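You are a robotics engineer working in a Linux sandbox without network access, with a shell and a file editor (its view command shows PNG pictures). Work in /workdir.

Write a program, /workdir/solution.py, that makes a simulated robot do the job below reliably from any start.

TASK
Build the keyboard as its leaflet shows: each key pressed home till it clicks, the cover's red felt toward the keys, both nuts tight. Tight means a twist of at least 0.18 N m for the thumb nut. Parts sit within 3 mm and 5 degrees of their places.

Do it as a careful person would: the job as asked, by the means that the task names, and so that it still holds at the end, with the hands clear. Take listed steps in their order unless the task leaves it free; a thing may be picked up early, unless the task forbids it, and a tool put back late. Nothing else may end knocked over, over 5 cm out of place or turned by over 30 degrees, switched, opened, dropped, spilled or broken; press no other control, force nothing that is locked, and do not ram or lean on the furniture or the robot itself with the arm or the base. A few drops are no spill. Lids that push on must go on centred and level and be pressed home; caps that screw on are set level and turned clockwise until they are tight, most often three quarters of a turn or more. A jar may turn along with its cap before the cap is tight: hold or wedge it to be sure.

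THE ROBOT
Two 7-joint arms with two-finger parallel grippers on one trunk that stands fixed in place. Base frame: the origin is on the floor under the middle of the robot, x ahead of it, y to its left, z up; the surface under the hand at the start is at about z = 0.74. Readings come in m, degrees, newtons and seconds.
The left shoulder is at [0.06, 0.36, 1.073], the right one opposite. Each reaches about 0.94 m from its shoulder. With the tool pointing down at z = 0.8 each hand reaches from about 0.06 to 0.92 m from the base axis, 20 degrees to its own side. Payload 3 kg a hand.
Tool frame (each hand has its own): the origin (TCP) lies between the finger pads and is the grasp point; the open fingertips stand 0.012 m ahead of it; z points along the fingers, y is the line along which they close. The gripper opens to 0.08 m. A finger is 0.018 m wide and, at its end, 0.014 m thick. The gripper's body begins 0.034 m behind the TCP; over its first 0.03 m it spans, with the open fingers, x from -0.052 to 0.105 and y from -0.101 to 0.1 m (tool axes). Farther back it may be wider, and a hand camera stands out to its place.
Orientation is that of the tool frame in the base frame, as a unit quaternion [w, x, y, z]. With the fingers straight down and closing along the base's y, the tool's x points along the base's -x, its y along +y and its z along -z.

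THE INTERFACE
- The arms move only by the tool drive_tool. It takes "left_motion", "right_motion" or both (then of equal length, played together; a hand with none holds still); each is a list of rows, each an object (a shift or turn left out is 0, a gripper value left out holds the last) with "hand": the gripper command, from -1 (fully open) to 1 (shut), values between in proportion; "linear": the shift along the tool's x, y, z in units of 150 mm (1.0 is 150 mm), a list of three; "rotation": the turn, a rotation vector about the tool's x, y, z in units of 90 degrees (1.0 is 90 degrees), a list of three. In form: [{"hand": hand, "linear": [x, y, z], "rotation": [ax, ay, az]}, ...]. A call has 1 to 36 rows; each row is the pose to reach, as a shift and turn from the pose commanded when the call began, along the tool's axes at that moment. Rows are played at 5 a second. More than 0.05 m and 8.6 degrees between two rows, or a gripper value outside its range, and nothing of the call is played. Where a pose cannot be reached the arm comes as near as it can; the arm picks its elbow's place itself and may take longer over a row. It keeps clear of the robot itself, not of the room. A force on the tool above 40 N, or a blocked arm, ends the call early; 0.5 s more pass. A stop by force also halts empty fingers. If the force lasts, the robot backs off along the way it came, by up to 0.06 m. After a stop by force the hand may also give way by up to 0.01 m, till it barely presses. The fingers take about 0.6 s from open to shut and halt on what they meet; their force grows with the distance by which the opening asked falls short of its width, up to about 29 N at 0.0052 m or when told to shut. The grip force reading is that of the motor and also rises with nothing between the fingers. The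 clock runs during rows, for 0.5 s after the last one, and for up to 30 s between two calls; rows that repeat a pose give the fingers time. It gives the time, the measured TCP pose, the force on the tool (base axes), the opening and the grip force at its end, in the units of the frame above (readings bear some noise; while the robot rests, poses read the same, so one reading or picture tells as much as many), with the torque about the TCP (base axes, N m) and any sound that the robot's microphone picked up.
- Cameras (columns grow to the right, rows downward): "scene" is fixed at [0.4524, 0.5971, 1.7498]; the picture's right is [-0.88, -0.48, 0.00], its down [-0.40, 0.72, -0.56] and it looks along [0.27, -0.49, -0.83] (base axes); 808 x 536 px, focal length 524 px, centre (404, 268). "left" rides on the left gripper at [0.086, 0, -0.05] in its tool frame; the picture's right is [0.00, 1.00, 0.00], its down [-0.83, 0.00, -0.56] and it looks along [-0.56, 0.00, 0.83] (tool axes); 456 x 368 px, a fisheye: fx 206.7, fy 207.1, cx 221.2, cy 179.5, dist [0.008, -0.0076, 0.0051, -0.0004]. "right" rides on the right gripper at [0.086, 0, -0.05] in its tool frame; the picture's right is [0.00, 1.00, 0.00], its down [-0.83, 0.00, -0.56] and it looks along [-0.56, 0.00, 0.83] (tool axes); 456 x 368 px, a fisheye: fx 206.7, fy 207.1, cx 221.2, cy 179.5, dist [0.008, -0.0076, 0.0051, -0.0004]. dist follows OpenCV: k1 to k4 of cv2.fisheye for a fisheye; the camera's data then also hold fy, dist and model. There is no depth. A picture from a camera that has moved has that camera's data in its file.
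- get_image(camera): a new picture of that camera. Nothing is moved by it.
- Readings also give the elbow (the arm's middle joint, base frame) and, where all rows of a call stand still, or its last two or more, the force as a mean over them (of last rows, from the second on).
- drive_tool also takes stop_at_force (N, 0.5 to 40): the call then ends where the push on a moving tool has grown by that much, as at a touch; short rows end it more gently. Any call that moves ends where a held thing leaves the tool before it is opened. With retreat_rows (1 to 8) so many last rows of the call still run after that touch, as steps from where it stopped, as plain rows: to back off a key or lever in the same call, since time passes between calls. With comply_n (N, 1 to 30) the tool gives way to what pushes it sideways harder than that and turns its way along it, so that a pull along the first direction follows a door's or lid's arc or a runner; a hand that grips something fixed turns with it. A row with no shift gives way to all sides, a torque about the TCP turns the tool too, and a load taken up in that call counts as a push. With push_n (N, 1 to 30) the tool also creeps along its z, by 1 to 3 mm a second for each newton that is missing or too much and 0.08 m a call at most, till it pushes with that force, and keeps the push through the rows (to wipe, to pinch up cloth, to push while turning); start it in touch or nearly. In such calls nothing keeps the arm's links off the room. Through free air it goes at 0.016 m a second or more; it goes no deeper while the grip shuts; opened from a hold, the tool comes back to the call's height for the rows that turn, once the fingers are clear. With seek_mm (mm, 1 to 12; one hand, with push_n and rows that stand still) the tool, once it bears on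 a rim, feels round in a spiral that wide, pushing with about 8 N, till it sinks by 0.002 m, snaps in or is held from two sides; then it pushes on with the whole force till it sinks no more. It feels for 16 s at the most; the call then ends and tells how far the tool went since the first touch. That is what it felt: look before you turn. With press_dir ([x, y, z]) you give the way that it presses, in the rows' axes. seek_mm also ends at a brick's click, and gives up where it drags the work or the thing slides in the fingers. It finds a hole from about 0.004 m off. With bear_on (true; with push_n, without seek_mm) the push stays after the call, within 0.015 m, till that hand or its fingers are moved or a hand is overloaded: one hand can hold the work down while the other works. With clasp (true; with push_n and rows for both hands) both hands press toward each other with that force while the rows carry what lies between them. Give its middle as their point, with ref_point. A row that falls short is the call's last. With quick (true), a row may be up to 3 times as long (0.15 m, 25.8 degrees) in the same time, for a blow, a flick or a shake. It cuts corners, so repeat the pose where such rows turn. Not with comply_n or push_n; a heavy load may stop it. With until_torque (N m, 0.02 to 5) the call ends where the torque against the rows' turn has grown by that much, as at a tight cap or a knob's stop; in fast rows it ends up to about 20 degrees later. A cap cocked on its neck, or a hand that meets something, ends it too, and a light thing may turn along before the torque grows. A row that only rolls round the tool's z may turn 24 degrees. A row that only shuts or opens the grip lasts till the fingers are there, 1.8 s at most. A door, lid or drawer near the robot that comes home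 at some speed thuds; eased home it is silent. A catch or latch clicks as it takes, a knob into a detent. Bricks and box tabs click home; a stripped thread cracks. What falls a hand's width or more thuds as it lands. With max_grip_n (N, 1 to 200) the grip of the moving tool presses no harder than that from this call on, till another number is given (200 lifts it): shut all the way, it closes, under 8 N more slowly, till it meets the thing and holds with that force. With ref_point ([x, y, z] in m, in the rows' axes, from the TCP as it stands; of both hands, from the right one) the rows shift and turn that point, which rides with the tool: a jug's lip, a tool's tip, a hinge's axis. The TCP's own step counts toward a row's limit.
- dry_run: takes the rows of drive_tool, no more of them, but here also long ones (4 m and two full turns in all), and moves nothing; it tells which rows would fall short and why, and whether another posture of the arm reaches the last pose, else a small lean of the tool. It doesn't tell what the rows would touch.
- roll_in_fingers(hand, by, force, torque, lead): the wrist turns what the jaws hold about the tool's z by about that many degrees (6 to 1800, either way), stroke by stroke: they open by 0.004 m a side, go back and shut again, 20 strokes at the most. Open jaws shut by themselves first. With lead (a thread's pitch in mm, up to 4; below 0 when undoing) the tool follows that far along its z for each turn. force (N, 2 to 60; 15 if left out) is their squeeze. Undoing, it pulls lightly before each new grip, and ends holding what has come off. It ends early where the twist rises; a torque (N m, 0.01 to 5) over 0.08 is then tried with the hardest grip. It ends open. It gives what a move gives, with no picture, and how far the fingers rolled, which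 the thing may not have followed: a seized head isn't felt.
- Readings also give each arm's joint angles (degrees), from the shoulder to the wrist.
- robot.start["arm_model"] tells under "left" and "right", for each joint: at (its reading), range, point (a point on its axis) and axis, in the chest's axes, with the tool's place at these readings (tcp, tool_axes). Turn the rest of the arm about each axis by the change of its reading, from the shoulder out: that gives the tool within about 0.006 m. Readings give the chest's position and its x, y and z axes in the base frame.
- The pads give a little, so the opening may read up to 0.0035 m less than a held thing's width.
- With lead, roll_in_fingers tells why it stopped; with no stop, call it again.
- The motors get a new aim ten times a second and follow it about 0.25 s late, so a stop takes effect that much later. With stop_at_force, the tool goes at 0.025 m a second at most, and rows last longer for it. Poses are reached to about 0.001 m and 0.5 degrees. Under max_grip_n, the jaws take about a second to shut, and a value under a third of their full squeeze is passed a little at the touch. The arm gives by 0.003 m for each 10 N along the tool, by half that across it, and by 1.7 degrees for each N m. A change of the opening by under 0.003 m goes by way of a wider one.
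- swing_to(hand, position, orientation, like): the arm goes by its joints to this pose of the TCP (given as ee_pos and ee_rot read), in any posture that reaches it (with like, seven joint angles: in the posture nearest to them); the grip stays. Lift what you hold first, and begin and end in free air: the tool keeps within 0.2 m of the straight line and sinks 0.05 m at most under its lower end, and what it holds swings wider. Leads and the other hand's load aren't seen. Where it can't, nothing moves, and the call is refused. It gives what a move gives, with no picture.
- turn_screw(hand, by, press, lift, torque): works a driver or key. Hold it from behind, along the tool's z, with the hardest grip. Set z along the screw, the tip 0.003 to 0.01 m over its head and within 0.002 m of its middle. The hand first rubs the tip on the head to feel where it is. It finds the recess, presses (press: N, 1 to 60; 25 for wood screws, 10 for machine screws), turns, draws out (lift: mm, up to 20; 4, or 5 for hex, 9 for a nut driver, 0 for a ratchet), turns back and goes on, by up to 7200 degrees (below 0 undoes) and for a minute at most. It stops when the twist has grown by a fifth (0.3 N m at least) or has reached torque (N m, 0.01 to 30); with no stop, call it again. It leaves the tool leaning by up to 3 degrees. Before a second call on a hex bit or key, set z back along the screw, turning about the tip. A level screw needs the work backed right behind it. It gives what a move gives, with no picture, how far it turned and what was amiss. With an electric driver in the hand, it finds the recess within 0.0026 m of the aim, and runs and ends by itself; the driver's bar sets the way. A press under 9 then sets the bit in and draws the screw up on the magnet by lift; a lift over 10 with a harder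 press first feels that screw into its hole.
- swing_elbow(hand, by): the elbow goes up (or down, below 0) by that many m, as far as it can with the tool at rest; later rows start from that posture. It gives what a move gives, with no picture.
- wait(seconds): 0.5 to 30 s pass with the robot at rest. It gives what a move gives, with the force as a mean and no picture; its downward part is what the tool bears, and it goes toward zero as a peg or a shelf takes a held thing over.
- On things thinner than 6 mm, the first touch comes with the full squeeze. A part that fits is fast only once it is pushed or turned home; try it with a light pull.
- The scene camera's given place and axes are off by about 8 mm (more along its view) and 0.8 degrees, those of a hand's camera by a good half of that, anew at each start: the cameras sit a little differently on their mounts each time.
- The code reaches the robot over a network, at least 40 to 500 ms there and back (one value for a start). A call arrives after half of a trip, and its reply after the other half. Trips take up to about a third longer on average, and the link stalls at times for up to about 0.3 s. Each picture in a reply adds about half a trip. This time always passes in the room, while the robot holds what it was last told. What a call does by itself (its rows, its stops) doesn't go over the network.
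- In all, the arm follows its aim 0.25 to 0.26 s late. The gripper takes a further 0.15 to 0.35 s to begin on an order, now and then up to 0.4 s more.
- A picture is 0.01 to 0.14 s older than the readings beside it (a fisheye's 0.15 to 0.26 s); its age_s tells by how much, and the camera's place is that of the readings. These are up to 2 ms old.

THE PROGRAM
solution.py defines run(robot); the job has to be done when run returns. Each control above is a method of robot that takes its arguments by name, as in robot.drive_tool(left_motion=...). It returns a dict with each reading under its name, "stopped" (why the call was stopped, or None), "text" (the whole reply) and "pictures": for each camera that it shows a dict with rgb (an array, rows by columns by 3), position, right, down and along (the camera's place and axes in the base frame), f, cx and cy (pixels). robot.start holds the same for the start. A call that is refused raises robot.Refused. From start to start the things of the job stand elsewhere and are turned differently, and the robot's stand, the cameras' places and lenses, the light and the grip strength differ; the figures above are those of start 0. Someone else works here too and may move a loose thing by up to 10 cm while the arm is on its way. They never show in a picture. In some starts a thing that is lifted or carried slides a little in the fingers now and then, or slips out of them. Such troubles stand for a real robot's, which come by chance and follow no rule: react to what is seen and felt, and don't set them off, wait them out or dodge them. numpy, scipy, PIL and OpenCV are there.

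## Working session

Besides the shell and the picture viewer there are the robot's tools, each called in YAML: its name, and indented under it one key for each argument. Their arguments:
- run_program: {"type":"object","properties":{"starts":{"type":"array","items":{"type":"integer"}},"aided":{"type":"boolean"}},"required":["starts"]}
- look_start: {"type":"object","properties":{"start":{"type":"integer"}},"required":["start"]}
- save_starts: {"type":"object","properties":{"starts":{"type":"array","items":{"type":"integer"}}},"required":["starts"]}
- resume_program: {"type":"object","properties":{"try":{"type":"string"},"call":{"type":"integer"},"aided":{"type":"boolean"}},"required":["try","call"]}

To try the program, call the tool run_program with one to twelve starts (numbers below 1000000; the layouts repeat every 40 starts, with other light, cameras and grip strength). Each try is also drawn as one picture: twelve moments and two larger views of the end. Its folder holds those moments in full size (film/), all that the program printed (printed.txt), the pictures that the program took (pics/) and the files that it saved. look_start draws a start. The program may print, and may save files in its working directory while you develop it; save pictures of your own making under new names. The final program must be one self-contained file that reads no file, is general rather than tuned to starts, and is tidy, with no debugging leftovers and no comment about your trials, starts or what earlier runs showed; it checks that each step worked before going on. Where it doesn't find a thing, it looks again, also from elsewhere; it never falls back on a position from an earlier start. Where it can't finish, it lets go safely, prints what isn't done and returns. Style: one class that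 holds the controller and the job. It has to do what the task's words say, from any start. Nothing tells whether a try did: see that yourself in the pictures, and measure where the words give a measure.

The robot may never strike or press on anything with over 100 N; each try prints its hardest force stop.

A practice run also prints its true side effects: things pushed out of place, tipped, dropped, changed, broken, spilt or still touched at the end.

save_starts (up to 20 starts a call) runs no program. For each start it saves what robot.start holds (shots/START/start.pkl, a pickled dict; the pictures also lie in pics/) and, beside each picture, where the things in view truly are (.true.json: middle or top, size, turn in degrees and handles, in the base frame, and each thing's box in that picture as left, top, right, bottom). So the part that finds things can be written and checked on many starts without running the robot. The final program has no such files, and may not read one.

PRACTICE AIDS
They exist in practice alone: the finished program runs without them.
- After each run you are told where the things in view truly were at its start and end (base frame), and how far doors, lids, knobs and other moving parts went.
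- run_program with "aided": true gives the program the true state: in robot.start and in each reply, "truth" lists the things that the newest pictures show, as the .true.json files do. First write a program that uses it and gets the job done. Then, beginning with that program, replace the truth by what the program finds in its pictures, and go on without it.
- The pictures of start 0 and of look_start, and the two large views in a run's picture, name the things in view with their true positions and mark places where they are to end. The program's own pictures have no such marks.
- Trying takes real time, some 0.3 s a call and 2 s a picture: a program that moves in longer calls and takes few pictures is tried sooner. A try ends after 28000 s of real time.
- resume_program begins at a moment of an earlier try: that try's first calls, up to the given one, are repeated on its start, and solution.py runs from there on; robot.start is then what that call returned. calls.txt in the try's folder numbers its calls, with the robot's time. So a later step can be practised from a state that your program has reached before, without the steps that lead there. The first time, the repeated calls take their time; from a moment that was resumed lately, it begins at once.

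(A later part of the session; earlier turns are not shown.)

```bash
cd /workdir; ls; wc -l src/*.py; cat build.sh mk.sh; cat devwrap.py
```

```text
ba1.py
ba2.py
baseviews.pkl
build.sh
cal.pkl
cal0.pkl
cam.py
core.py
devwrap.py
dv.py
eng.py
ex1.py
ex2.py
ex3.py
ex4.py
ex5.py
ex6.py
geo1.py
geo2.py
geo3.py
layouts.pkl
lib0.py
lib1.py
mk.sh
mock
mock.py
o1.txt
o2.txt
pics
runs
shots
solution.py
src
start0
stats.py
stats2.py
t1.py
t10.py
t11.py
t12.py
t13.py
t14.py
t15.py
t16.py
t17.py
t18.py
t19.py
t2.py
t20.py
t21.py
t22.py
t23.py
t24.py
t25.py
t26.py
t27.py
t3.py
t4.py
t5.py
t6.py
t7.py
t8.py
t9.py
t_fing.py
v
   23 src/a_head.py
  158 src/b_geom.py
  117 src/c_kit.py
  166 src/d_view.py
   66 src/e_case.py
  254 src/f_find.py
  167 src/g_reach.py
  304 src/h_plan.py
  574 src/i_job.py
 1829 total
#!/bin/bash
cd /workdir; cat src/[a-z]_*.py > core.py
#!/bin/bash
cd /workdir; ./build.sh; cat core.py devwrap.py $1 > solution.py; python3 -m pyflakes core.py 2>/dev/null; python3 -c "import ast;ast.parse(open('solution.py').read())"


# ---- dev wrapper
import pickle as _pk, time as _t, traceback as _tb, os as _os
np.set_printoptions(precision=1,suppress=True,linewidth=200)
_log=open('log.txt','w'); _shots=open('shots.pkl','wb'); _B=[None]; _stack=[]; _n=[0]; _truth=[None]
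def _pv(T): return np.round(np.r_[T[:3,3]*1000,turn_of(T)],1)
def _tv(h,T): return f"{np.round(T[:3,3]*1000,1)} yaw {upright_yaw(T):.0f} lean {angle(T[:3,2],-Z):.0f}"
def _w(s):
    b=_B[0]; _log.write(f"{b.state['time_s'] if b else 0:7.1f} #{_n[0]} {' '*len(_stack)}{s}\n"); _log.flush()
_FAM={'white piano key':'white','black piano key':'black','hinge cover':'cover','thumb nut':'nut'}
def _match(name,pose):
    c=[t for t in _truth[0] or [] if _FAM.get(t['name'])==KINDS[name].family]
    if not c: return ''
    t=min(c,key=lambda t:np.linalg.norm(t['centre']-pose[:3,3]))
    return f" | d {np.round((pose[:3,3]-t['centre'])*1000,1)} yaw {wrap(heading(pose[:3,0])-t['yaw']-90):.0f} tilt {angle(pose[:3,2],Z):.0f}/{t['tilt']}"
def _s(x):
    if isinstance(x,np.ndarray): return str(_pv(x)) if x.shape==(4,4) else str(np.round(x*1000,1)) if x.size<7 else 'arr'
    if isinstance(x,Record):
        if hasattr(x,'rivals'): return f"<{x.name} {_pv(x.pose)} sc {x.score:.2f} b {getattr(x,'borne',0):.2f} in {x.inside:.2f} ar {getattr(x,'around',0):.2f} riv {' '.join(k[:2]+'%.2f'%g.score for k,g in x.rivals.items() if k!=x.name)}{_match(x.name,x.pose)}>"
        if hasattr(x,'twist'): return f"<move {x.hand} {_tv(x.hand,x.tool)} op {x.opening*1000:.0f} tw {x.twist} n {x.carries} cost {x.cost:.1f} -> {_tv(x.hand,x.release)}>"
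        if hasattr(x,'stroke'): return f"<push {x.hand} {_tv(x.hand,x.tool)} op {x.opening*1000:.0f} way {heading(x.way):.0f} len {x.length}>"
        return 'rec'
    if isinstance(x,(list,tuple)): return '['+', '.join(_s(y) for y in x[:16])+']'
    if isinstance(x,float): return '%.4f'%x
    return str(x)[:60]
class _Proxy:
    def __init__(s,r): s._r=r; s.start=r.start; s.Refused=r.Refused
    def __getattr__(s,k):
        def f(**a):
            _n[0]+=1; r=getattr(s._r,k)(**a)
            if k=='get_image':
                _truth[0]=r.get('truth'); b=_B[0]; h=a['camera']; p=dict(r['pictures'][h]); p['rgb']=cv2.imencode('.png',p['rgb'])[1]
                strip=lambda q:Record(**{k:v for k,v in vars(q).items() if k not in('views','rivals')})
                _pk.dump(dict(n=_n[0],hand=h,tool=b.tool(h),width=b.width(h),pic=p,truth=_truth[0],stack=list(_stack),mounts=b.mounts,case=b.case,bench=b.bench,held=b.held,seated=len(b.seated),loose=[strip(q) for q in b.loose]),_shots); _shots.flush(); _w('picture')
            elif k=='dry_run':
                t=[v for q,v in r.items() if 'short' in q]
                if t: _w('dry: '+t[0][:170])
            else:
                h='left' if 'left_motion' in a else 'right' if 'right_motion' in a else a.get('hand'); b=_B[0]; b.state=r
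                _w(f". {h[0]} {len(a.get(h+'_motion',[]))} {[k for k in a if 'motion' not in k]} {_tv(h,b.tool(h))} F {r[h+'_wrist_force']} M {r[h+'_moment'][2]} w {r[h+'_width']*1000:.1f} {'HEARD '+str(r['heard']) if r.get('heard') else ''} {'STOP '+r['stopped'][:110] if r['stopped'] else ''}")
            return r
        return f
def _trace(f,name,skip=0,args=True,after=None):
    def g(*a,**k):
        if args: _w(f"{name} {' '.join(_s(x) for x in a[skip:])}")
        _stack.append(name); t=_t.process_time()
        try: r=f(*a,**k)
        except Setback as e:
            _stack.pop()
            if not getattr(e,'seen',0): e.seen=1; _w(f'SETBACK in {name}: {e}')
            raise
        _stack.pop(); dt=_t.process_time()-t
        if r is not None and _s(r)!='rec' or after: _w(f"{name} = {_s(r)} {after(*a) if after else ''} {'cpu %.0f'%dt if dt>2 else ''}")
        return r
    return g
for _k in 'survey look_for_missing pick set_down put_aside nudge lower_in press screw_down make_room do_step recover'.split(): setattr(Builder,_k,_trace(getattr(Builder,_k),_k,1))
for _k in 'choose_move hemmed_in confirm turning_range'.split(): setattr(Builder,_k,_trace(getattr(Builder,_k),_k,1,False))
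Builder.inspect=_trace(Builder.inspect,'inspect',1,True,lambda b,p:_s(p))
Builder.find_case=_trace(Builder.find_case,'find_case',1,True,lambda b:f"{_pv(b.case)} {[_pv(m) for m in b.mounts.values()]}")
Builder.sight_load=_trace(Builder.sight_load,'sight_load',1,False,lambda b:_match(b.held.name,b.tool(b.held.hand)@b.held.pose))
Builder.sight_seat=_trace(Builder.sight_seat,'sight_seat',1,False,lambda b,v:str(_pv(inverse(b.bench)@b.case)))
_fh=fit_held
def fit_held(view,name,held,blockers):
    r=_fh(view,name,held,blockers); _w(f"fit_held {r[0]:.2f} {_pv(inverse(held)@r[1])}"); return r
_se=search
def search(*a):
    r=_se(*a)
    for p in r: _w('found '+_s(p))
    return r
best_push=_trace(best_push,'best_push',1,False)
def run(robot):
    b=Builder(_Proxy(robot)); _B[0]=b
    try: DEV(b) if 'DEV' in globals() else b.build()
    except Exception: _w('CRASH '+_tb.format_exc()); print(_tb.format_exc()[-600:])
    _w(f'END cpu {_t.process_time():.0f} seated {len(b.seated)}')
```

```bash
cd /workdir; cat src/a_head.py src/b_geom.py src/c_kit.py
```

```text
"""Builds the one-octave keyboard kit with two arms.

Everything is found with the hand cameras, by fitting solid models of the kit to the pictures.
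Poses are 4 x 4 matrices; lengths are in metres, except in the kit's dimensions (mm).
The axes of the case and of every part: x toward the rear, y to the player's left, z up.
"""
import functools
import itertools
from types import SimpleNamespace as Record

import cv2
import numpy as np
from scipy import ndimage
from scipy.optimize import least_squares
from scipy.spatial import ConvexHull
from scipy.spatial.transform import Rotation

cv2.setNumThreads(1)

MM = 0.001
X, Y, Z = np.eye(3)


# ---------------------------------------------------------------- frames and solids

def unit(v):
    return v / (np.linalg.norm(v, axis=-1, keepdims=True) + 1e-12)


def shift(offset):
    pose = np.eye(4)
    pose[:3, 3] = offset
    return pose


def turn(axis, degrees=1.0):
    """The turn by the rotation vector axis * degrees."""
    pose = np.eye(4)
    pose[:3, :3] = cv2.Rodrigues(np.radians(np.asarray(axis, float) * degrees))[0]
    return pose


def turn_of(pose):
    """The rotation vector of a pose, in degrees."""
    return Rotation.from_matrix(pose[:3, :3]).as_rotvec(degrees=True)


def turn_onto(a, b):
    """The shortest turn that takes direction a onto direction b."""
    normal = np.cross(a, b)
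    return turn(unit(normal), np.degrees(np.arctan2(np.linalg.norm(normal), np.dot(a, b))))


def angle(a, b):
    return np.degrees(np.arccos(np.clip(unit(a) @ unit(b), -1, 1)))


def heading(v):
    return np.degrees(np.arctan2(v[1], v[0]))


def wrap(degrees):
    return (degrees + 180) % 360 - 180


def inverse(pose):
    result = np.eye(4)
    result[:3, :3] = pose[:3, :3].T
    result[:3, 3] = -pose[:3, :3].T @ pose[:3, 3]
    return result


def carry(pose, points):
    return points @ pose[:3, :3].T + pose[:3, 3]


def spun(pose, rotation):
    """The pose, turned about its own origin by a turn given in the outer axes."""
    result = pose.copy()
    result[:3, :3] = rotation[:3, :3] @ pose[:3, :3]
    return result


def gap(a, b):
    """How far two poses are apart: metres and degrees."""
    return np.linalg.norm(a[:3, 3] - b[:3, 3]), np.linalg.norm(turn_of(inverse(a) @ b))


def box(xs, ys, zs):
    return np.array(list(itertools.product(xs, ys, zs)), float) * MM


def drum(x, y, radius, zs, sides=24):
    angles = np.linspace(0, 2 * np.pi, sides, endpoint=False)
    return np.array([(x + radius * np.cos(a), y + radius * np.sin(a), z)
                     for a in angles for z in zs]) * MM


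def solid(*pieces, prints=(), spacing=3 * MM):
    """A union of convex pieces, each given by its corners, with points along its edges.

    prints are outlines (lists of corners) drawn on faces that look up.
    """
    planes, edges = [], []
    for corners in pieces:
        hull = ConvexHull(corners)
        normals = hull.equations[:, :3]
        planes.append(np.unique(hull.equations.round(7), axis=0))
        for face, neighbours in enumerate(hull.neighbors):
            for opposite, other in enumerate(neighbours):
                if other > face and normals[face] @ normals[other] < 0.9999:
                    ends = corners[np.delete(hull.simplices[face], opposite)]
                    edges.append((*ends, normals[face], normals[other]))
    for outline in prints:
        edges += [(a, b, Z, Z) for a, b in zip(outline, outline[1:])]
    points, along, faces, length = [], [], [], []
    for a, b, first, second in edges:
        count = max(1, round(np.linalg.norm(b - a) / spacing))
        points += [a + (b - a) * (i + 0.5) / count for i in range(count)]
        along += [unit(b - a)] * count
        faces += [(first, second)] * count
        length += [np.linalg.norm(b - a) / count] * count
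    points, along, faces, length = map(np.array, (points, along, faces, length))
    shape = Record(planes=np.vstack(planes), corners=np.vstack(pieces),
                   starts=np.cumsum([0] + [len(p) for p in planes[:-1]]))
    bend = np.sum(faces[:, 0] * faces[:, 1], axis=1)
    printed = bend > 0.9999
    real = np.ones(len(points), bool)
    for this, other in ((0, 1), (1, 0)):
        onward = unit(faces[:, other] - bend[:, None] * faces[:, this])
        real &= printed | ~contains(shape, points + (0.3 * onward - 0.02 * faces[:, this]) * MM)
    shape.points, shape.along, shape.faces = points[real], along[real], faces[real]
    shape.length, shape.sharp = length[real], (printed | (bend < 0.5))[real]
    return shape


def assembled(members):
    """One solid made of (solid, pose) members."""
    shape = Record()
    shape.planes = np.vstack([s.planes @ inverse(pose) for s, pose in members])
    counts = np.cumsum([0] + [len(s.planes) for s, _ in members])
    shape.starts = np.concatenate([s.starts + n for (s, _), n in zip(members, counts)])
    for name in ("points", "corners"):
        setattr(shape, name, np.vstack([carry(pose, getattr(s, name)) for s, pose in members]))
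    for name in ("along", "faces"):
        setattr(shape, name, np.vstack([getattr(s, name) @ pose[:3, :3].T for s, pose in members]))
    for name in ("length", "sharp"):
        setattr(shape, name, np.concatenate([getattr(s, name) for s, _ in members]))
    return shape


def distance_to(shape, points):
    """Roughly how far points lie outside a solid; below zero inside."""
    heights = points @ shape.planes[:, :3].T + shape.planes[:, 3]
    return np.maximum.reduceat(heights, shape.starts, axis=1).min(axis=1)


def contains(shape, points):
    return distance_to(shape, points) < 0


def hides(shape, eye, points, margin=-0.05 * MM):
    """Which points the solid, grown by margin, hides from the eye."""
    normals, offsets = shape.planes[:, :3], shape.planes[:, 3] - margin
    near, far = normals @ eye + offsets, points @ normals.T + offsets
    crossing = near / np.where(near == far, 1e-12, near - far)
    enter = np.where(near > 0, np.where(far < 0, crossing, 2.0), 0.0)
    leave = np.where((near <= 0) & (far > 0), crossing, 1.0)
    return (np.maximum.reduceat(enter, shape.starts, axis=1)
            < np.minimum.reduceat(leave, shape.starts, axis=1)).any(axis=1)




def top_of(shape, points):
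    """The height of a solid's top over each point's x and y; zero beside it."""
    slope = shape.planes[:, 2]
    levels = -(points[:, :2] @ shape.planes[:, :2].T + shape.planes[:, 3]) / np.where(abs(slope) < 1e-6, 1e-6, slope)
    tops = np.minimum.reduceat(np.where(slope > -1e-6, levels, 9), shape.starts, axis=1)
    bottoms = np.maximum.reduceat(np.where(slope > -1e-6, -9, levels), shape.starts, axis=1)
    return np.where(tops > bottoms, np.maximum(tops, 0), 0).max(axis=1)
# ---------------------------------------------------------------- the kit, the bench and the hand

def ring(x, y, z, radius):
    points = drum(x, y, radius, [z], sides=12)
    return np.vstack([points, points[:1]])


def rectangle(xs, ys, z):
    return box(xs, ys, [z])[[0, 1, 3, 2, 0]]


def part_kind(family, shade, shape, holds, holes=()):
    """A kind of part. holes are places and normals. A hold is the axis along which the fingers
    close, the sides that they may come from, and the middle and size of the block they grip."""
    low, high = shape.corners.min(axis=0), shape.corners.max(axis=0)
    grid = np.array(list(itertools.product(*np.linspace(low, high, 24).T)))
    return Record(family=family, shade=shade, shape=shape, size=high - low,
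                  middle=grid[distance_to(shape, grid) < 1e-6].mean(axis=0),
                  holes=[(np.array(place) * MM, normal) for place, normal in holes],
                  holds=[(axis, sides, np.array(place) * MM, np.array(size) * MM)
                         for axis, sides, place, size in holds])


def white_key(left_notch, right_notch):
    tail = (-11 + 6.25 * right_notch, 11 - 6.25 * left_notch)
    middle, width = sum(tail) / 2, tail[1] - tail[0]
    places = [(x, middle, width) for x in (-4, 14, 32, 48)] + [(-32, 0, 22), (-49, 0, 22)]
    return part_kind(
        "white", "light", solid(box((-60, -18), (-11, 11), (-9, 9)), box((-19, 60), tail, (-9, 9))),
        holds=[(axis, (side, -side), (x, y, 0), (0, w, 18))
               for axis, side in ((Y, Z), (Z, Y)) for x, y, w in places],
        holes=[((-40, 0, -9), -Z), ((40, middle, -9), -Z)])


def black_key():
    raised = np.vstack([box((-38.3, 22.7), (-5.9, 5.9), [2.6]), box((-32, 22.7), (-4.8, 4.8), [14.7])])
    return part_kind(
        "black", "dark", solid(box((-38.3, 38.5), (-5.9, 5.9), (-15, 2.7)), raised),
        holds=[(axis, (side, -side), (x, 0, 0), (0, 11, 30))
               for axis, side in ((Y, Z), (Z, Y)) for x in (-4, -21, 12)]
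        + [(X, (Y, -Y), (0, 0, z), (77, 12, 0)) for z in (-6, -2, -10)]
        + [(X, (Z, -Z), (0, y, -6), (77, 0, 18)) for y in (0, -4, 4)])


def cover():
    return part_kind(
        "cover", "dark", solid(box((-24, 24), (-95.5, 95.5), (-5, 5)), prints=[ring(8, y, 5, 3) for y in STUDS]),
        holds=[(X, (Z,), (0, y, 0), (48, 0, 10)) for y in (23.5, 0, -25, 50, -45, 82, -66)],
        holes=[((8, y, 5), Z) for y in STUDS])


def thumb_nut():
    shape = solid(drum(0, 0, 13, (-1.5, 6.5)), drum(0, 0, 6.5, (-6.5, -1.4), sides=16),
                  prints=[ring(0, 0, 6.5, 2.7)])
    return part_kind("nut", "light", shape, holds=[(Y, (Z, -Z), (x, 0, 2.5), (0, 26, 8)) for x in (0, -3, 3)]
                     + [(Y, (X, -X), (0, 0, 2.5), (0, 26, 0))])


def pin(x, y):
    return np.vstack([drum(x, y, 2.3, (-1, 6.4), sides=8), drum(x, y, 1.1, [9.4], sides=8)])


PALM = np.vstack([box((-16, 19), (-98, 98), [-35]), box((-26, 26), (-102, 102), [-75]),
                  box((-32, 32), (-102, 102), (-100, -128))])
HAND_BODY = [PALM, box((-52, -20), (-18, 18), (-85, -45)), drum(0, 0, 55, (-290, -128), sides=8),
             np.vstack([box([x], (-16, 16), [z]) for x, z in ((101, -54), (79, -66), (115, -76), (93, -90))])]


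def fingers(opening_mm):
    """Both fingers' pieces, in the tool frame like the body with its camera and wrist."""
    pieces = []
    for side in (-1, 1):
        inner, step, tip, knuckle = side * (opening_mm / 2 + np.array([0, 3, 14, 26]))
        pieces += [box((-9, 9), (inner, tip), (-7, 12.4)),
                   np.vstack([box((-9, 9), (step, tip), [-6]), box((-11, 11), (step, knuckle), (-28, -35))])]
    return pieces


@functools.cache
def hand_in_view(opening_mm):
    return solid(PALM, *fingers(opening_mm), spacing=1)


STUDS = (70.5, -70.5)
WHITE_ROW = [(82.25 - 23.5 * i, notch) for i, notch in enumerate(
    ["right", "both", "left", "right", "both", "both", "left", "no"])]
BLACK_ROW = (70.5, 47, 0, -23.5, -47)
KINDS = {"right-notch key": white_key(0, 1), "both-notch key": white_key(1, 1),
         "left-notch key": white_key(1, 0), "no-notch key": white_key(0, 0),
         "black key": black_key(), "cover": cover(), "nut": thumb_nut()}

# The leaflet's steps in their order: each a kind of part and its seat in the case.
STEPS = ([(f"{notch}-notch key", shift(np.array([0, y, 9]) * MM)) for y, notch in WHITE_ROW]
         + [("black key", shift(np.array([21.5, y, 15]) * MM)) for y in BLACK_ROW]
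         + [("cover", shift(np.array([70, 0, 23]) * MM))]
         + [("nut", shift(np.array([78, y, 34.5]) * MM)) for y in STUDS])

PIN_PLACES = np.array(
    [(0, y) + place[:2] / MM for y, notch in WHITE_ROW for place, _ in KINDS[f"{notch}-notch key"].holes]
    + [(x, y) for y in BLACK_ROW for x in (-0.5, 51.5)])
CASE_PIECES = [box((-65.8, 94), (-106, 150), (-14, -0.3)), box((-65.8, 94), (95.7, 150), (-14, 8)),
               box((-65.8, 94), (-106, -95.7), (-14, 8)), box((61.8, 94), (-95.5, 95.5), (-14, 17.8)),
               *[drum(78, y, 2.7, (17, 39), sides=8) for y in STUDS]]
CASE = solid(*CASE_PIECES, *[pin(x, y) for x, y in PIN_PLACES],
             prints=[rectangle((41, 55), ys, 8.6) for ys in ((103.5, 120.7), (125.3, 142.5))]
             + [rectangle((-60.8, 89.5), (99, 147), 8.6), box([-60], (-95.5, 95.5), [-0.2])])

# The bench, in the axes of the case: the board under it and the leaflet stand behind it.
TABLE_Z, BOARD_Z, CASE_Z = 0.74, 0.752, 0.766
BOARD = solid(box((-161, 179.5), (-368.7, 411.3), (-26, -14)), spacing=10 * MM)
LEDGE_X, LEDGE_Z = 189 * MM, (55 * MM, 77 * MM)
BRACKETS = [box((189, 380), (y - 9, y + 9), (-26, 60)) for y in (-569, -179, 221, 611)]
STAND = solid(np.vstack([box([x], (-578, 620), [z]) for x, z in ((189, 55), (189, 77), (355, 336), (380, 55))]),
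              *BRACKETS, spacing=1)
FURNITURE = solid(box((-161, 179.5), (-368.7, 411.3), (-26, -14)), *BRACKETS, spacing=1)
TABLE_TOP = ((-0.40, 0.26), (-0.555, 0.595))
CASE_BULK = solid(*CASE_PIECES, box((-43, 55), (-88, 88), (-1, 9.5)), spacing=1)
```

```bash
cd /workdir; cat src/d_view.py src/e_case.py
```

```text
# ---------------------------------------------------------------- pictures and model fitting

def camera_pose(picture):
    """A camera's pose as the robot gives it."""
    left, _, right = np.linalg.svd(np.array([picture[k] for k in ("right", "down", "along")]).T)
    pose = shift(picture["position"])
    pose[:3, :3] = left @ right
    return pose


def make_view(picture, mount, tool, opening):
    """A hand camera's picture, with the mask of the pixels that the hand itself leaves free."""
    view = Record(rgb=cv2.GaussianBlur(picture["rgb"].astype(np.float32), (0, 0), 0.6),
                  focal=np.array([picture["f"], picture["fy"]]), dist=np.array(picture["dist"]),
                  centre=np.array([picture["cx"], picture["cy"]]), tool=tool,
                  given=camera_pose(picture), pose=camera_pose(picture) @ mount)
    rows, columns = view.rgb.shape[:2]
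    pixels = np.dstack(np.meshgrid(np.arange(0, columns, 2), np.arange(0, rows, 2)))
    view.rays = rays(view, pixels).astype(np.float32)
    free = ~silhouette(view, hand_in_view(round(opening / MM)), tool, 1.5 * MM)
    free &= np.linalg.norm(pixels - view.centre, axis=2) < 0.48 * columns
    view.free = ndimage.binary_erosion(free).astype(np.float32)
    return view


def stretch(view, theta):
    return 1 + sum(k * theta ** (2 * i + 2) for i, k in enumerate(view.dist))


def project(view, points):
    local = (points - view.pose[:3, 3]) @ view.pose[:3, :3]
    radius = np.hypot(local[..., 0], local[..., 1]) + 1e-12
    theta = np.minimum(np.arctan2(radius, local[..., 2]), 1.6)
    return local[..., :2] * (theta * stretch(view, theta) / radius)[..., None] * view.focal + view.centre


def rays(view, pixels):
    flat = (pixels - view.centre) / view.focal
    radius = np.linalg.norm(flat, axis=-1, keepdims=True) + 1e-12
    theta = radius / stretch(view, radius / stretch(view, radius))
    return np.concatenate([flat * np.sin(theta) / radius, np.cos(theta)], -1) @ view.pose[:3, :3].T


def silhouette(view, shape, pose, margin=0.0):
    """The pixels (on a map of half the picture's size) that a solid, grown by margin, covers."""
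    mask = np.zeros(view.rays.shape[:2], bool)
    outline = project(view, carry(pose, np.vstack([shape.points, shape.corners])))[:, ::-1] / 2
    more = 3 + max(margin, 0) / MM
    (top, left), (bottom, right) = (np.maximum(end, 0).astype(int) for end in (outline.min(axis=0) - more, outline.max(axis=0) + more))
    directions = view.rays[top:bottom, left:right] @ pose[:3, :3]
    eye = carry(inverse(pose), view.pose[:3, 3])
    mask[top:bottom, left:right] = hides(shape, eye, eye + directions.reshape(-1, 3), margin).reshape(directions.shape[:2])
    return mask


def sample(image, pixels):
    """An image's values at pixels given as rows x columns x 2; zero outside it."""
    return cv2.remap(image, pixels.astype(np.float32), None, cv2.INTER_LINEAR)


def sample_half(image, pixels):
    """The same for a map of half the picture's size, at pixels in an array of any shape."""
    flat = pixels.reshape(len(pixels), -1, 2) / 2
    return sample(image, flat).reshape(pixels.shape[:-1]) if pixels.size else np.zeros(0)


def visible_edges(view, shape, pose, blockers=(), rim_only=False):
    """The points on a solid's edges that a view shows, with their ways across the edge."""
    eye = carry(inverse(pose), view.pose[:3, 3])
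    facing = np.einsum("nfi,ni->nf", shape.faces, shape.points - eye) < 0
    rim = facing[:, 0] != facing[:, 1]
    chosen = np.flatnonzero(rim if rim_only else rim | (facing[:, 0] & shape.sharp))
    chosen = chosen[sample_half(view.free, project(view, carry(pose, shape.points[chosen]))) > 0.9]
    local = shape.points[chosen]
    across = np.cross(unit(local - eye), shape.along[chosen])
    seen_length = shape.length[chosen] * np.linalg.norm(across, axis=1)
    outward = np.sum(across * shape.faces[chosen].sum(axis=1), axis=1) >= 0
    across = unit(across) * np.where(outward, 1, -1)[:, None]
    keep = ~hides(shape, eye, local)
    if rim_only:
        keep &= ~hides(shape, eye, eye + 2 * (local + 0.5 * MM * across - eye))
    points = carry(pose, local)
    for other, where in blockers:
        back = inverse(where)
        keep &= ~hides(other, carry(back, view.pose[:3, 3]), carry(back, points), 0.8 * MM)
    pixel = np.linalg.norm(local - eye, axis=1) / view.focal[0]
    return Record(points=points[keep], across=across[keep] @ pose[:3, :3].T, pixel=pixel[keep],
                  along=shape.along[chosen][keep] @ pose[:3, :3].T,
                  weight=np.minimum(seen_length / pixel, 4)[keep])


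def lines_across(view, edges, offsets, aside=0.0):
    """Pixels on short lines across the edges; offsets and aside are in pixels."""
    middle = edges.points + aside * edges.pixel[:, None] * edges.along
    start = project(view, middle)
    step = project(view, middle + edges.pixel[:, None] * edges.across) - start
    return start[:, None] + offsets[:, None] * step[:, None]


def contrast(view, edges, reach):
    """How strong an edge (0 to 1) the picture has at offsets of up to reach pixels."""
    offsets = np.arange(-reach - 0.75, reach + 0.76, 0.25)
    colours = sum(sample(view.rgb, lines_across(view, edges, offsets, aside))
                  for aside in (-1.2, 0, 1.2)) / 3
    slope = np.linalg.norm(colours[:, 6:] - colours[:, :-6], axis=2)
    level = colours.mean(axis=(1, 2))[:, None]
    return offsets[3:-3], slope / (slope + 4 + 0.08 * level)


def boundary(shade):
    """A measure like contrast, for where the evidence of a part of this shade ends."""
    def measure(view, edges, reach):
        offsets = np.arange(-reach - 4, reach + 4.1)
        sums = np.cumsum(sample_half(view.evidence[shade], lines_across(view, edges, offsets)), axis=1)
        step = (2 * sums[:, 4:-4] - sums[:, :-8] - sums[:, 8:]) / 8
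        return offsets[4:-4] + 0.5, np.maximum(step, 0)
    return measure


def moved(pose, step, axes):
    """The pose, shifted and turned about its origin by a step (m, degrees) in the given axes."""
    return shift(axes @ step[:3]) @ spun(pose, turn(axes @ step[3:]))


def fit(views, shape, pose, slack, reaches, blockers=(), measure=contrast, axes=np.eye(3), prior=None):
    """Moves a solid till its edges lie on those in the pictures.

    slack is how far it may lie from the prior pose, along (mm) and about (degrees) the axes.
    reaches gives for each round how many pixels far an edge is looked for.
    """
    prior = pose if prior is None else prior
    stiffness = np.diag(1 / (np.array(slack) * [MM, MM, MM, 1, 1, 1]) ** 2)
    for reach in reaches:
        rows, misses, weights = [np.zeros((0, 6))], [[]], [[]]
        for view in views:
            edges = visible_edges(view, shape, pose, blockers, rim_only=measure is not contrast)
            if len(edges.points):
                offsets, strength = measure(view, edges, reach)
                peaks = strength * (strength == ndimage.maximum_filter1d(strength, 3))
                peaks[:, [0, -1]] = 0
                best = np.argmax(peaks * np.exp(-0.5 * (offsets / reach) ** 2), axis=1)
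                lever = np.radians(np.cross(edges.points - pose[:3, 3], edges.across))
                rows.append(np.hstack([edges.across @ axes, lever @ axes]) / edges.pixel[:, None])
                misses.append(offsets[best])
                weights.append(edges.weight * peaks[np.arange(len(best)), best] ** 2)
        rows, misses, weights = map(np.concatenate, (rows, misses, weights))
        pull = np.concatenate([(prior[:3, 3] - pose[:3, 3]) @ axes, turn_of(prior @ inverse(pose)) @ axes])
        step = np.zeros(6)
        for spread in reach * np.array([1, 0.5, 0.3, 0.3]):
            weighted = rows.T * (0.15 * weights / (1 + ((rows @ step - misses) / spread) ** 2) ** 2)
            step = np.linalg.solve(weighted @ rows + stiffness, weighted @ misses + stiffness @ pull)
        pose = moved(pose, step, axes)
    return pose


def support(views, shape, pose, blockers=()):
    """The share of a solid's visible edges that the pictures bear out, and their length in pixels."""
    borne, length = 0.0, 1e-6
    for view in views:
        edges = visible_edges(view, shape, pose, blockers)
        if len(edges.points):
            offsets, strength = contrast(view, edges, 2)
            near = strength[:, abs(offsets) <= 0.75].max(axis=1)
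            borne += edges.weight @ (near * (near >= 0.97 * strength.max(axis=1)))
            length += edges.weight.sum()
    return borne / length, length


# ---------------------------------------------------------------- the case and the cameras' mounts

def plan_grid(middle, half_x, half_y, cell):
    """Points (rows along x, columns along y) on a level rectangle."""
    xs, ys = (np.arange(-round(h / cell), round(h / cell) + 1) * cell for h in (half_x, half_y))
    return np.dstack([*np.meshgrid(xs, ys, indexing="ij"), np.zeros((len(xs), len(ys)))]) + middle


def spot_case(view, middle, half_x, half_y):
    """Where the case's brass pins and red rim fit a picture best, and how well (up to 1)."""
    red, green, blue = np.log(view.rgb + 8).transpose(2, 0, 1)
    free = cv2.resize(view.free, red.shape[::-1])
    brass = cv2.morphologyEx(np.minimum(red, green + 0.15) - blue, cv2.MORPH_TOPHAT, np.ones((13, 13)))
    cues = np.dstack([np.clip(brass / 0.3 - 0.3, 0, 1),
                      np.clip((red - green - 0.15) / 0.15, 0, 1) * (green < blue + 0.2)]) * free[..., None]
    cell = 2 * MM
    grid = plan_grid(middle + 4 * MM * Z, half_x + 0.17, half_y + 0.17, cell)
    seen = cv2.GaussianBlur(sample(cues.astype(np.float32), project(view, grid)), (0, 0), 1)
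    best = Record(score=-1)
    for yaw in range(-20, 21, 2):
        x, y, _ = (plan_grid(np.zeros(3), 0.17, 0.17, cell) @ turn(Z, yaw)[:3, :3] / MM).transpose(2, 0, 1)
        bed = (abs(x) < 60) & (abs(y) < 95)
        panel = (abs(x - 15) < 75) & (abs(y - 123) < 24)
        rim = (x > -68) & (x < 94) & (y > -108) & (y < 151) & ~bed & ~panel & ((x < 0) | (abs(y) > 95))
        pins = np.any([np.hypot(x - a, y - b) < 3 for a, b in PIN_PLACES], axis=0)
        score = sum(cv2.matchTemplate(seen[..., i].copy(), (mark / mark.sum() - bed / bed.sum()).astype(np.float32),
                                      cv2.TM_CCORR) * weight for i, mark, weight in ((0, pins, 1.0), (1, rim, 0.4)))
        row, column = np.unravel_index(score.argmax(), score.shape)
        if score.max() > best.score:
            place = grid[row + len(x) // 2, column + len(x) // 2] - 4 * MM * Z
            best = Record(score=score.max(), pose=shift(place) @ turn(Z, yaw))
    return best


def sight_case(view, guess):
    """The case's pose in a picture from a camera that may sit well off its given place."""
    start = spot_case(view, guess[:3, 3], 0.03, 0.03).pose
    toward = unit(view.pose[:3, 3] - start[:3, 3]) * MM
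    poses = [fit([view], CASE, shift(toward * d) @ start, (15, 15, 15, 2, 2, 2), (6, 5, 4, 3, 3, 2, 1.5))
             for d in (-10, 0, 10)]
    return max(((support([view], CASE, pose)[0], pose) for pose in poses), key=lambda found: found[0])


def solve_mounts(sightings, case):
    """The case's pose and each camera's offset from its given pose.

    A sighting holds a hand, its camera's given pose, and the case's pose as that camera saw it.
    """
    def small(values):
        return shift(values[:3] * MM) @ turn(values[3:])

    def unpack(values):
        return case @ small(values[:6]), {"left": small(values[6:12]), "right": small(values[12:])}

    def misses(values):
        pose, mounts = unpack(values)
        rows = [[(pose[2, 3] - CASE_Z) / (0.7 * MM)], pose[:2, 2] / 0.001,
                values[6:] / np.tile([5, 5, 8, 0.5, 0.5, 0.5], 2)]
        for hand, given, seen in sightings:
            error = inverse(pose) @ given @ mounts[hand] @ seen
            rows += [error[:3, 3] / (0.7 * MM), turn_of(error) / 0.3]
        return np.concatenate(rows)

    return unpack(least_squares(misses, np.zeros(18), loss="soft_l1", f_scale=2).x)
```

```bash
cd /workdir; cat src/f_find.py
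```

```text
# ---------------------------------------------------------------- finding the loose parts

# Seen from above: each family's length, least and greatest width (mm), and the ways it can lie.
FOOTPRINTS = {"cover": (186, 42, 58), "white": (116, 12, 30), "black": (72, 12, 38), "nut": (17, 14, 32)}
LYING = {"cover": [turn(Z, 90)],
         "white": [np.eye(4), turn(X, 90), turn(X, -90)],
         "black": [np.eye(4), turn(X, 90), turn(X, -90)],
         "nut": [np.eye(4), turn(X, 180), turn(Y, 90)]}
NAMES = {family: [name for name, kind in KINDS.items() if kind.family == family] for family in FOOTPRINTS}


def ramp(values, low, high):
    return np.clip((values - low) / (high - low), 0, 1)


def plain_colour(colours, mask):
    """The colour that a plain surface has all over a picture, whatever lies on it."""
    size, colours, mask = mask.shape[::-1], colours[::2, ::2], mask[::2, ::2]
    u, v = np.mgrid[-1:1:mask.shape[0] * 1j, -1:1:mask.shape[1] * 1j]
    terms = np.dstack([1 + 0 * u, u, v, u * u, u * v, v * v])
    plain = np.median(colours[mask], axis=0) + 0 * colours
    for tolerance in (0.4, 0.25, 0.15, 0.1):
        weighted = terms[mask].T * np.exp(-(abs(colours - plain)[mask].max(axis=1) / tolerance) ** 2)
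        plain = plain + terms @ np.linalg.solve(weighted @ terms[mask] + 0.3 * np.eye(6), weighted @ (colours - plain)[mask])
    for blur, tolerance in ((10, 0.14), (6, 0.1), (4, 0.08)):
        weight = mask * np.exp(-(abs(colours - plain).max(axis=2) / tolerance) ** 4)
        total = cv2.GaussianBlur((colours - plain) * weight[..., None], (0, 0), blur)
        plain = plain + total / (cv2.GaussianBlur(weight, (0, 0), blur)[..., None] + 0.03)
    return cv2.resize(plain.astype(np.float32), size)


def weigh_evidence(view, case, built):
    """Adds to a view the maps of where it shows something light or dark on the board or the table."""
    colours = np.log(view.rgb[::2, ::2] + 6)
    eye, directions = carry(inverse(case), view.pose[:3, 3]), view.rays.reshape(-1, 3) @ case[:3, :3]
    top, foot = (eye + directions * (case[2, 3] - height + eye[2]) / np.maximum(-directions[:, 2:], 0.05)
                 for height in (BOARD_Z, TABLE_Z))
    usable = (directions[:, 2] < -0.25) & ~hides(STAND, eye, foot, 3 * MM)
    for axis, (low, high) in enumerate(TABLE_TOP):
        usable &= (foot[:, axis] > low) & (foot[:, axis] < high)
    usable = usable.reshape(view.free.shape) & (view.free > 0.5)
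    for shape, pose in built:
        usable &= ~silhouette(view, shape, pose, 2.5 * MM)
    board = usable & (distance_to(BOARD, top - 5 * MM * Z) < -1.5 * MM).reshape(usable.shape)
    table = usable & ~hides(BOARD, eye, foot, 2 * MM).reshape(usable.shape)
    light, dark, view.known = np.zeros((3, *usable.shape), np.float32)
    if board.sum() > 200:
        lighter = (colours - plain_colour(colours, board)).mean(axis=2)
        light += board * ramp(lighter, 0.06, 0.22)
        dark += board * ramp(lighter, -0.15, -0.75)
        view.known += board
    if table.sum() > 200:
        change = colours - plain_colour(colours, table)
        paler, lighter = change @ np.array([0.5, -1, 0.5], np.float32), change.mean(axis=2)
        other = np.maximum(ramp(paler, 0.04, 0.11), ramp(abs(lighter + 0.1), 0.5, 0.7))
        light += table * other * ramp(lighter, 0.1, 0.35)
        dark += table * other * ramp(lighter, 0.45, 0.25)
        view.known += table
    view.evidence = {"light": light, "dark": dark}


def settle(kind, pose, heights, spans=(0.25, 0.12, 0.03, 0.006), bias=np.zeros(3)):
    """The pose in which a part comes to rest when let down; bias shifts its centre of mass."""
    tilts = np.array(list(itertools.product(np.linspace(-1, 1, 13), repeat=2)))
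    for span in spans:
        middle, points = carry(pose, kind.middle) + bias, carry(pose, kind.shape.points)
        lifts = (height_at(heights, points) - points[:, 2] - span * tilts @ (points - middle)[:, :2].T).max(axis=1)
        best = np.argmin(lifts + span * MM * np.linalg.norm(tilts, axis=1))
        tip = turn(np.degrees(span * np.cross([*tilts[best], 0], Z)))
        pose = shift(middle + lifts[best] * Z) @ tip @ shift(-middle) @ pose
    return pose


def resting_poses(kind, pose, heights):
    """How a part may rest at a place: near the board's edge it may lie level or tipped."""
    poses = [settle(kind, pose, heights)]
    if np.ptp(height_at(heights, carry(pose, 1.2 * kind.shape.points))) > 2 * MM:
        for way in (X, -X, Y, -Y):
            other = settle(kind, pose, heights, bias=min(8 * MM, kind.size.max() / 8) * way)
            if all(gap(other, known)[1] > 3 for known in poses):
                poses.append(other)
    return poses


def nearest_views(views, point, count=3):
    """The views that show a point best."""
    def worth(view):
        offset = view.pose[:3, 3] - point
        around = point + drum(0, 0, 25, [0], sides=8)
        return sample_half(view.free, project(view, around)).mean() ** 2 * offset[2] / (offset @ offset)
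    worths = np.array([worth(view) for view in views])
    return [views[i] for i in np.argsort(-worths)[:count] if worths[i] > 0.45 * worths.max()]


def filling(views, kind, pose):
    """How much of a part's outline the views show filled with its shade, and how much of its surroundings."""
    sums = np.full((2, 2), [0, 1e-6])
    for view in views:
        inside = silhouette(view, kind.shape, pose)
        around = ndimage.binary_dilation(inside, iterations=4) & ~ndimage.binary_dilation(inside)
        sums += [((view.evidence[kind.shade] * view.known)[mask].sum(), view.known[mask].sum()) for mask in (inside, around)]
    return sums[:, 0] / sums[:, 1]


def hole_darkness(views, kind, pose):
    """How much darker than their surroundings the holes look that a part should show."""
    found = [0.0]
    for view, (place, normal) in itertools.product(views, kind.holes):
        eye = carry(inverse(pose), view.pose[:3, 3])
        if unit(eye - place) @ normal > 0.4:
            pixels = project(view, carry(pose, place + np.array([drum(0, 0, r, [0], sides=8) for r in (1, 4.2)])))
            if sample_half(view.free, pixels).min() > 0.9:
                middle, around = np.median(np.log(sample(view.rgb, pixels).mean(axis=2) + 6), axis=1)
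                found.append(np.clip(around - middle, -0.1, 0.5))
    return sum(found) / max(len(found) - 1, 1)


def judged(views, name, pose, blockers):
    """A part as a guess, with a score for how well the views bear it out."""
    kind = KINDS[name]
    borne, length = support(views, kind.shape, pose, blockers)
    inside, around = filling(views, kind, pose)
    holes = hole_darkness(views, kind, pose)
    return Record(name=name, pose=pose, borne=borne, length=length, inside=inside, around=around,
                  score=borne + 0.3 * (inside - around) + (0.4 * (holes - 0.12) if holes else 0))


def fit_resting(views, name, pose, heights, blockers, rough=False):
    """Fits a part that rests on the ground to the views."""
    kind = KINDS[name]
    if rough:
        pose = fit(views, kind.shape, pose, (15, 15, 0.3, 0.3, 0.3, 10), (9, 6, 4), blockers, boundary(kind.shade))
        pose = settle(kind, pose, heights, (0.05, 0.01))
    level = min(angle(Z, way * axis) for axis in pose[:3, :3].T for way in (1, -1)) < 1.5
    slack = (4, 4, 0.3, 0.3, 0.3, 4) if level else (4, 4, 1, 2, 2, 4)
    return fit(views, kind.shape, pose, slack, (4, 3, 2, 1.5), blockers)


def variants(name, pose):
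    """The parts and poses that have much the same outline as the given one."""
    family = KINDS[name].family
    turns = {"white": [turn(X, 180)], "cover": [turn(Z, 180)], "nut": [turn(X, 180)]}.get(family, [])
    return [(other, pose @ way) for other in NAMES[family] for way in [np.eye(4)] + turns]


def identify(views, family, place, yaw, heights, blockers, expected=None):
    """The part of a family that best explains what the views show at a place, with its rivals by name."""
    guesses, name = [], NAMES[family][1 % len(NAMES[family])]
    if expected:
        guesses.append(judged(views, expected.name, fit_resting(views, expected.name, expected.pose, heights, blockers), blockers))
    for rest, flip in itertools.product(LYING[family], (0, 90, 180, 270) if family == "nut" else (0, 180)):
        if not flip or family in ("white", "black") or abs(rest[2, 2]) < 0.5:
            for pose in resting_poses(KINDS[name], shift(place) @ turn(Z, yaw + flip) @ rest, heights):
                guesses.append(judged(views, name, fit_resting(views, name, pose, heights, blockers, rough=True), blockers))
    leaders = []
    for guess in sorted(guesses, key=lambda guess: -guess.score):
        if len(leaders) < 3 and all(gap(guess.pose, other.pose)[1] > 4 for other in leaders):
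            leaders.append(guess)
    for leader in leaders:
        for name, pose in variants(leader.name, leader.pose):
            if leader.score > leaders[0].score - 0.25:
                pose = settle(KINDS[name], pose, heights, (0.03, 0.006))
                guesses.append(judged(views, name, fit_resting(views, name, pose, heights, blockers), blockers))
    guesses.sort(key=lambda guess: guess.score)
    return Record(**vars(guesses[-1]), rivals={guess.name: guess for guess in guesses}, inspected=False)


def credible(part):
    return part.borne > 0.3 and part.inside - part.around > 0.15 and part.length > 60


def has_gone(views, part):
    """Whether the views plainly show that a part is not where it was."""
    kind = KINDS[part.name]
    plain = [view for view in views if np.linalg.norm(view.pose[:3, 3] - part.pose[:3, 3]) < 0.28
             and sample_half(view.known, project(view, carry(part.pose, kind.shape.points))).mean() > 0.6]
    return bool(plain) and filling(plain, kind, part.pose)[0] < (0.3 if kind.family == "nut" else 0.55) * part.inside


def fit_held(view, name, held, blockers):
    """Where a gripped part sits in the tool frame, even if it slid or swung between the pads."""
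    shape, axes, found = KINDS[name].shape, view.tool[:3, :3], []
    slide = held[:3, 0] * [1, 0, 1] if abs(held[1, 0]) < 0.5 else X
    for distance, swing in itertools.product((0, 3, -3, 7, -7, 12, -12), (0, 6, -6)):
        start = view.tool @ shift(distance * MM * slide) @ turn(Y, swing) @ held
        pose = fit([view], shape, start, (3, 0.4, 3, 0.7, 4, 0.7), (5, 4, 3, 2, 1.5), blockers, axes=axes)
        change = gap(pose, view.tool @ held)
        borne = support([view], shape, pose, blockers)[0]
        found.append((borne - change[0] / 0.5 - change[1] / 400, borne, inverse(view.tool) @ pose))
    return max(found, key=lambda each: each[0])[1:]


def evidence_from_above(views, shade, points):
    """What the views together say about points just over the ground; near views count most."""
    total, weights = 0, 1
    for view in views:
        pixels = project(view, points) / 2
        offsets = view.pose[:3, 3] - points
        weight = (offsets[..., 2] / np.sum(offsets ** 2, axis=-1)) ** 4
        weights = weights + weight * sample(view.known, pixels)
        total = total + weight * sample(view.unexplained[shade], pixels)
    return (total / weights).astype(np.float32)


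def likely_places(seen, family):
    """Yields the cells (2 mm) of a plan that look like a part's middle, with its heading and likeness."""
    length, inner, outer = FOOTPRINTS[family]
    x, y, _ = (plan_grid(np.zeros(3), *[(length / 2 + 16) * MM] * 2, 2 * MM) / MM).transpose(2, 0, 1)
    yaws, scores = np.arange(0, 180, 180 if family == "nut" else 6), []
    for yaw in np.radians(yaws):
        along, across = abs(x * np.cos(yaw) + y * np.sin(yaw)), abs(y * np.cos(yaw) - x * np.sin(yaw))
        inside = (along < length / 2) & (across < inner / 2)
        around = (along < length / 2 + 14) & (across < outer / 2 + 8) & ((along > length / 2 + 6) | (across > outer / 2))
        scores.append(cv2.filter2D(seen, -1, (inside / inside.sum() - 0.7 * around / around.sum()).astype(np.float32)))
    best = np.max(scores, axis=0)
    rows, columns = np.nonzero((best == ndimage.maximum_filter(best, 9)) & (best > 0.18))
    for row, column in sorted(zip(rows, columns), key=lambda cell: -best[cell]):
        yield row, column, yaws[np.argmax([score[row, column] for score in scores])], best[row, column]


def explain(views, part):
    """Takes a known part out of what the views leave unexplained."""
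    for view in views:
        covered = silhouette(view, KINDS[part.name].shape, part.pose, 4 * MM)
        for evidence in view.unexplained.values():
            evidence[covered] = 0


def search(views, grid, heights, built, known, wanted):
    """Looks over a plan grid for parts besides the known ones; wanted gives how many of each family."""
    found = []
    grid[..., 2] = height_at(heights, grid) + 8 * MM
    for view in views:
        view.unexplained = {shade: evidence.copy() for shade, evidence in view.evidence.items()}
    for part in known:
        explain(views, part)
    for family, count in wanted.items():
        shade, (length, _, _), tries = KINDS[NAMES[family][0]].shade, FOOTPRINTS[family], count + 3
        places = likely_places(evidence_from_above(views, shade, grid), family) if count > 0 else ()
        for row, column, yaw, likeness in places:
            near = nearest_views(views, grid[row, column])
            line = grid[row, column] + np.outer(np.linspace(-0.45, 0.45, 15) * length * MM, turn(Z, yaw)[:3, 0])
            if not count or not tries or evidence_from_above(near, shade, line[None]).mean() < 0.7 * likeness:
                continue
            blockers = built + [(KINDS[part.name].shape, part.pose) for part in known + found
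                                if gap(part.pose, shift(grid[row, column]))[0] < 0.15]
            part, tries = identify(near, family, grid[row, column], yaw, heights, blockers), tries - 1
            if credible(part):
                found.append(part)
                explain(views, part)
                count -= 1
    return found
```

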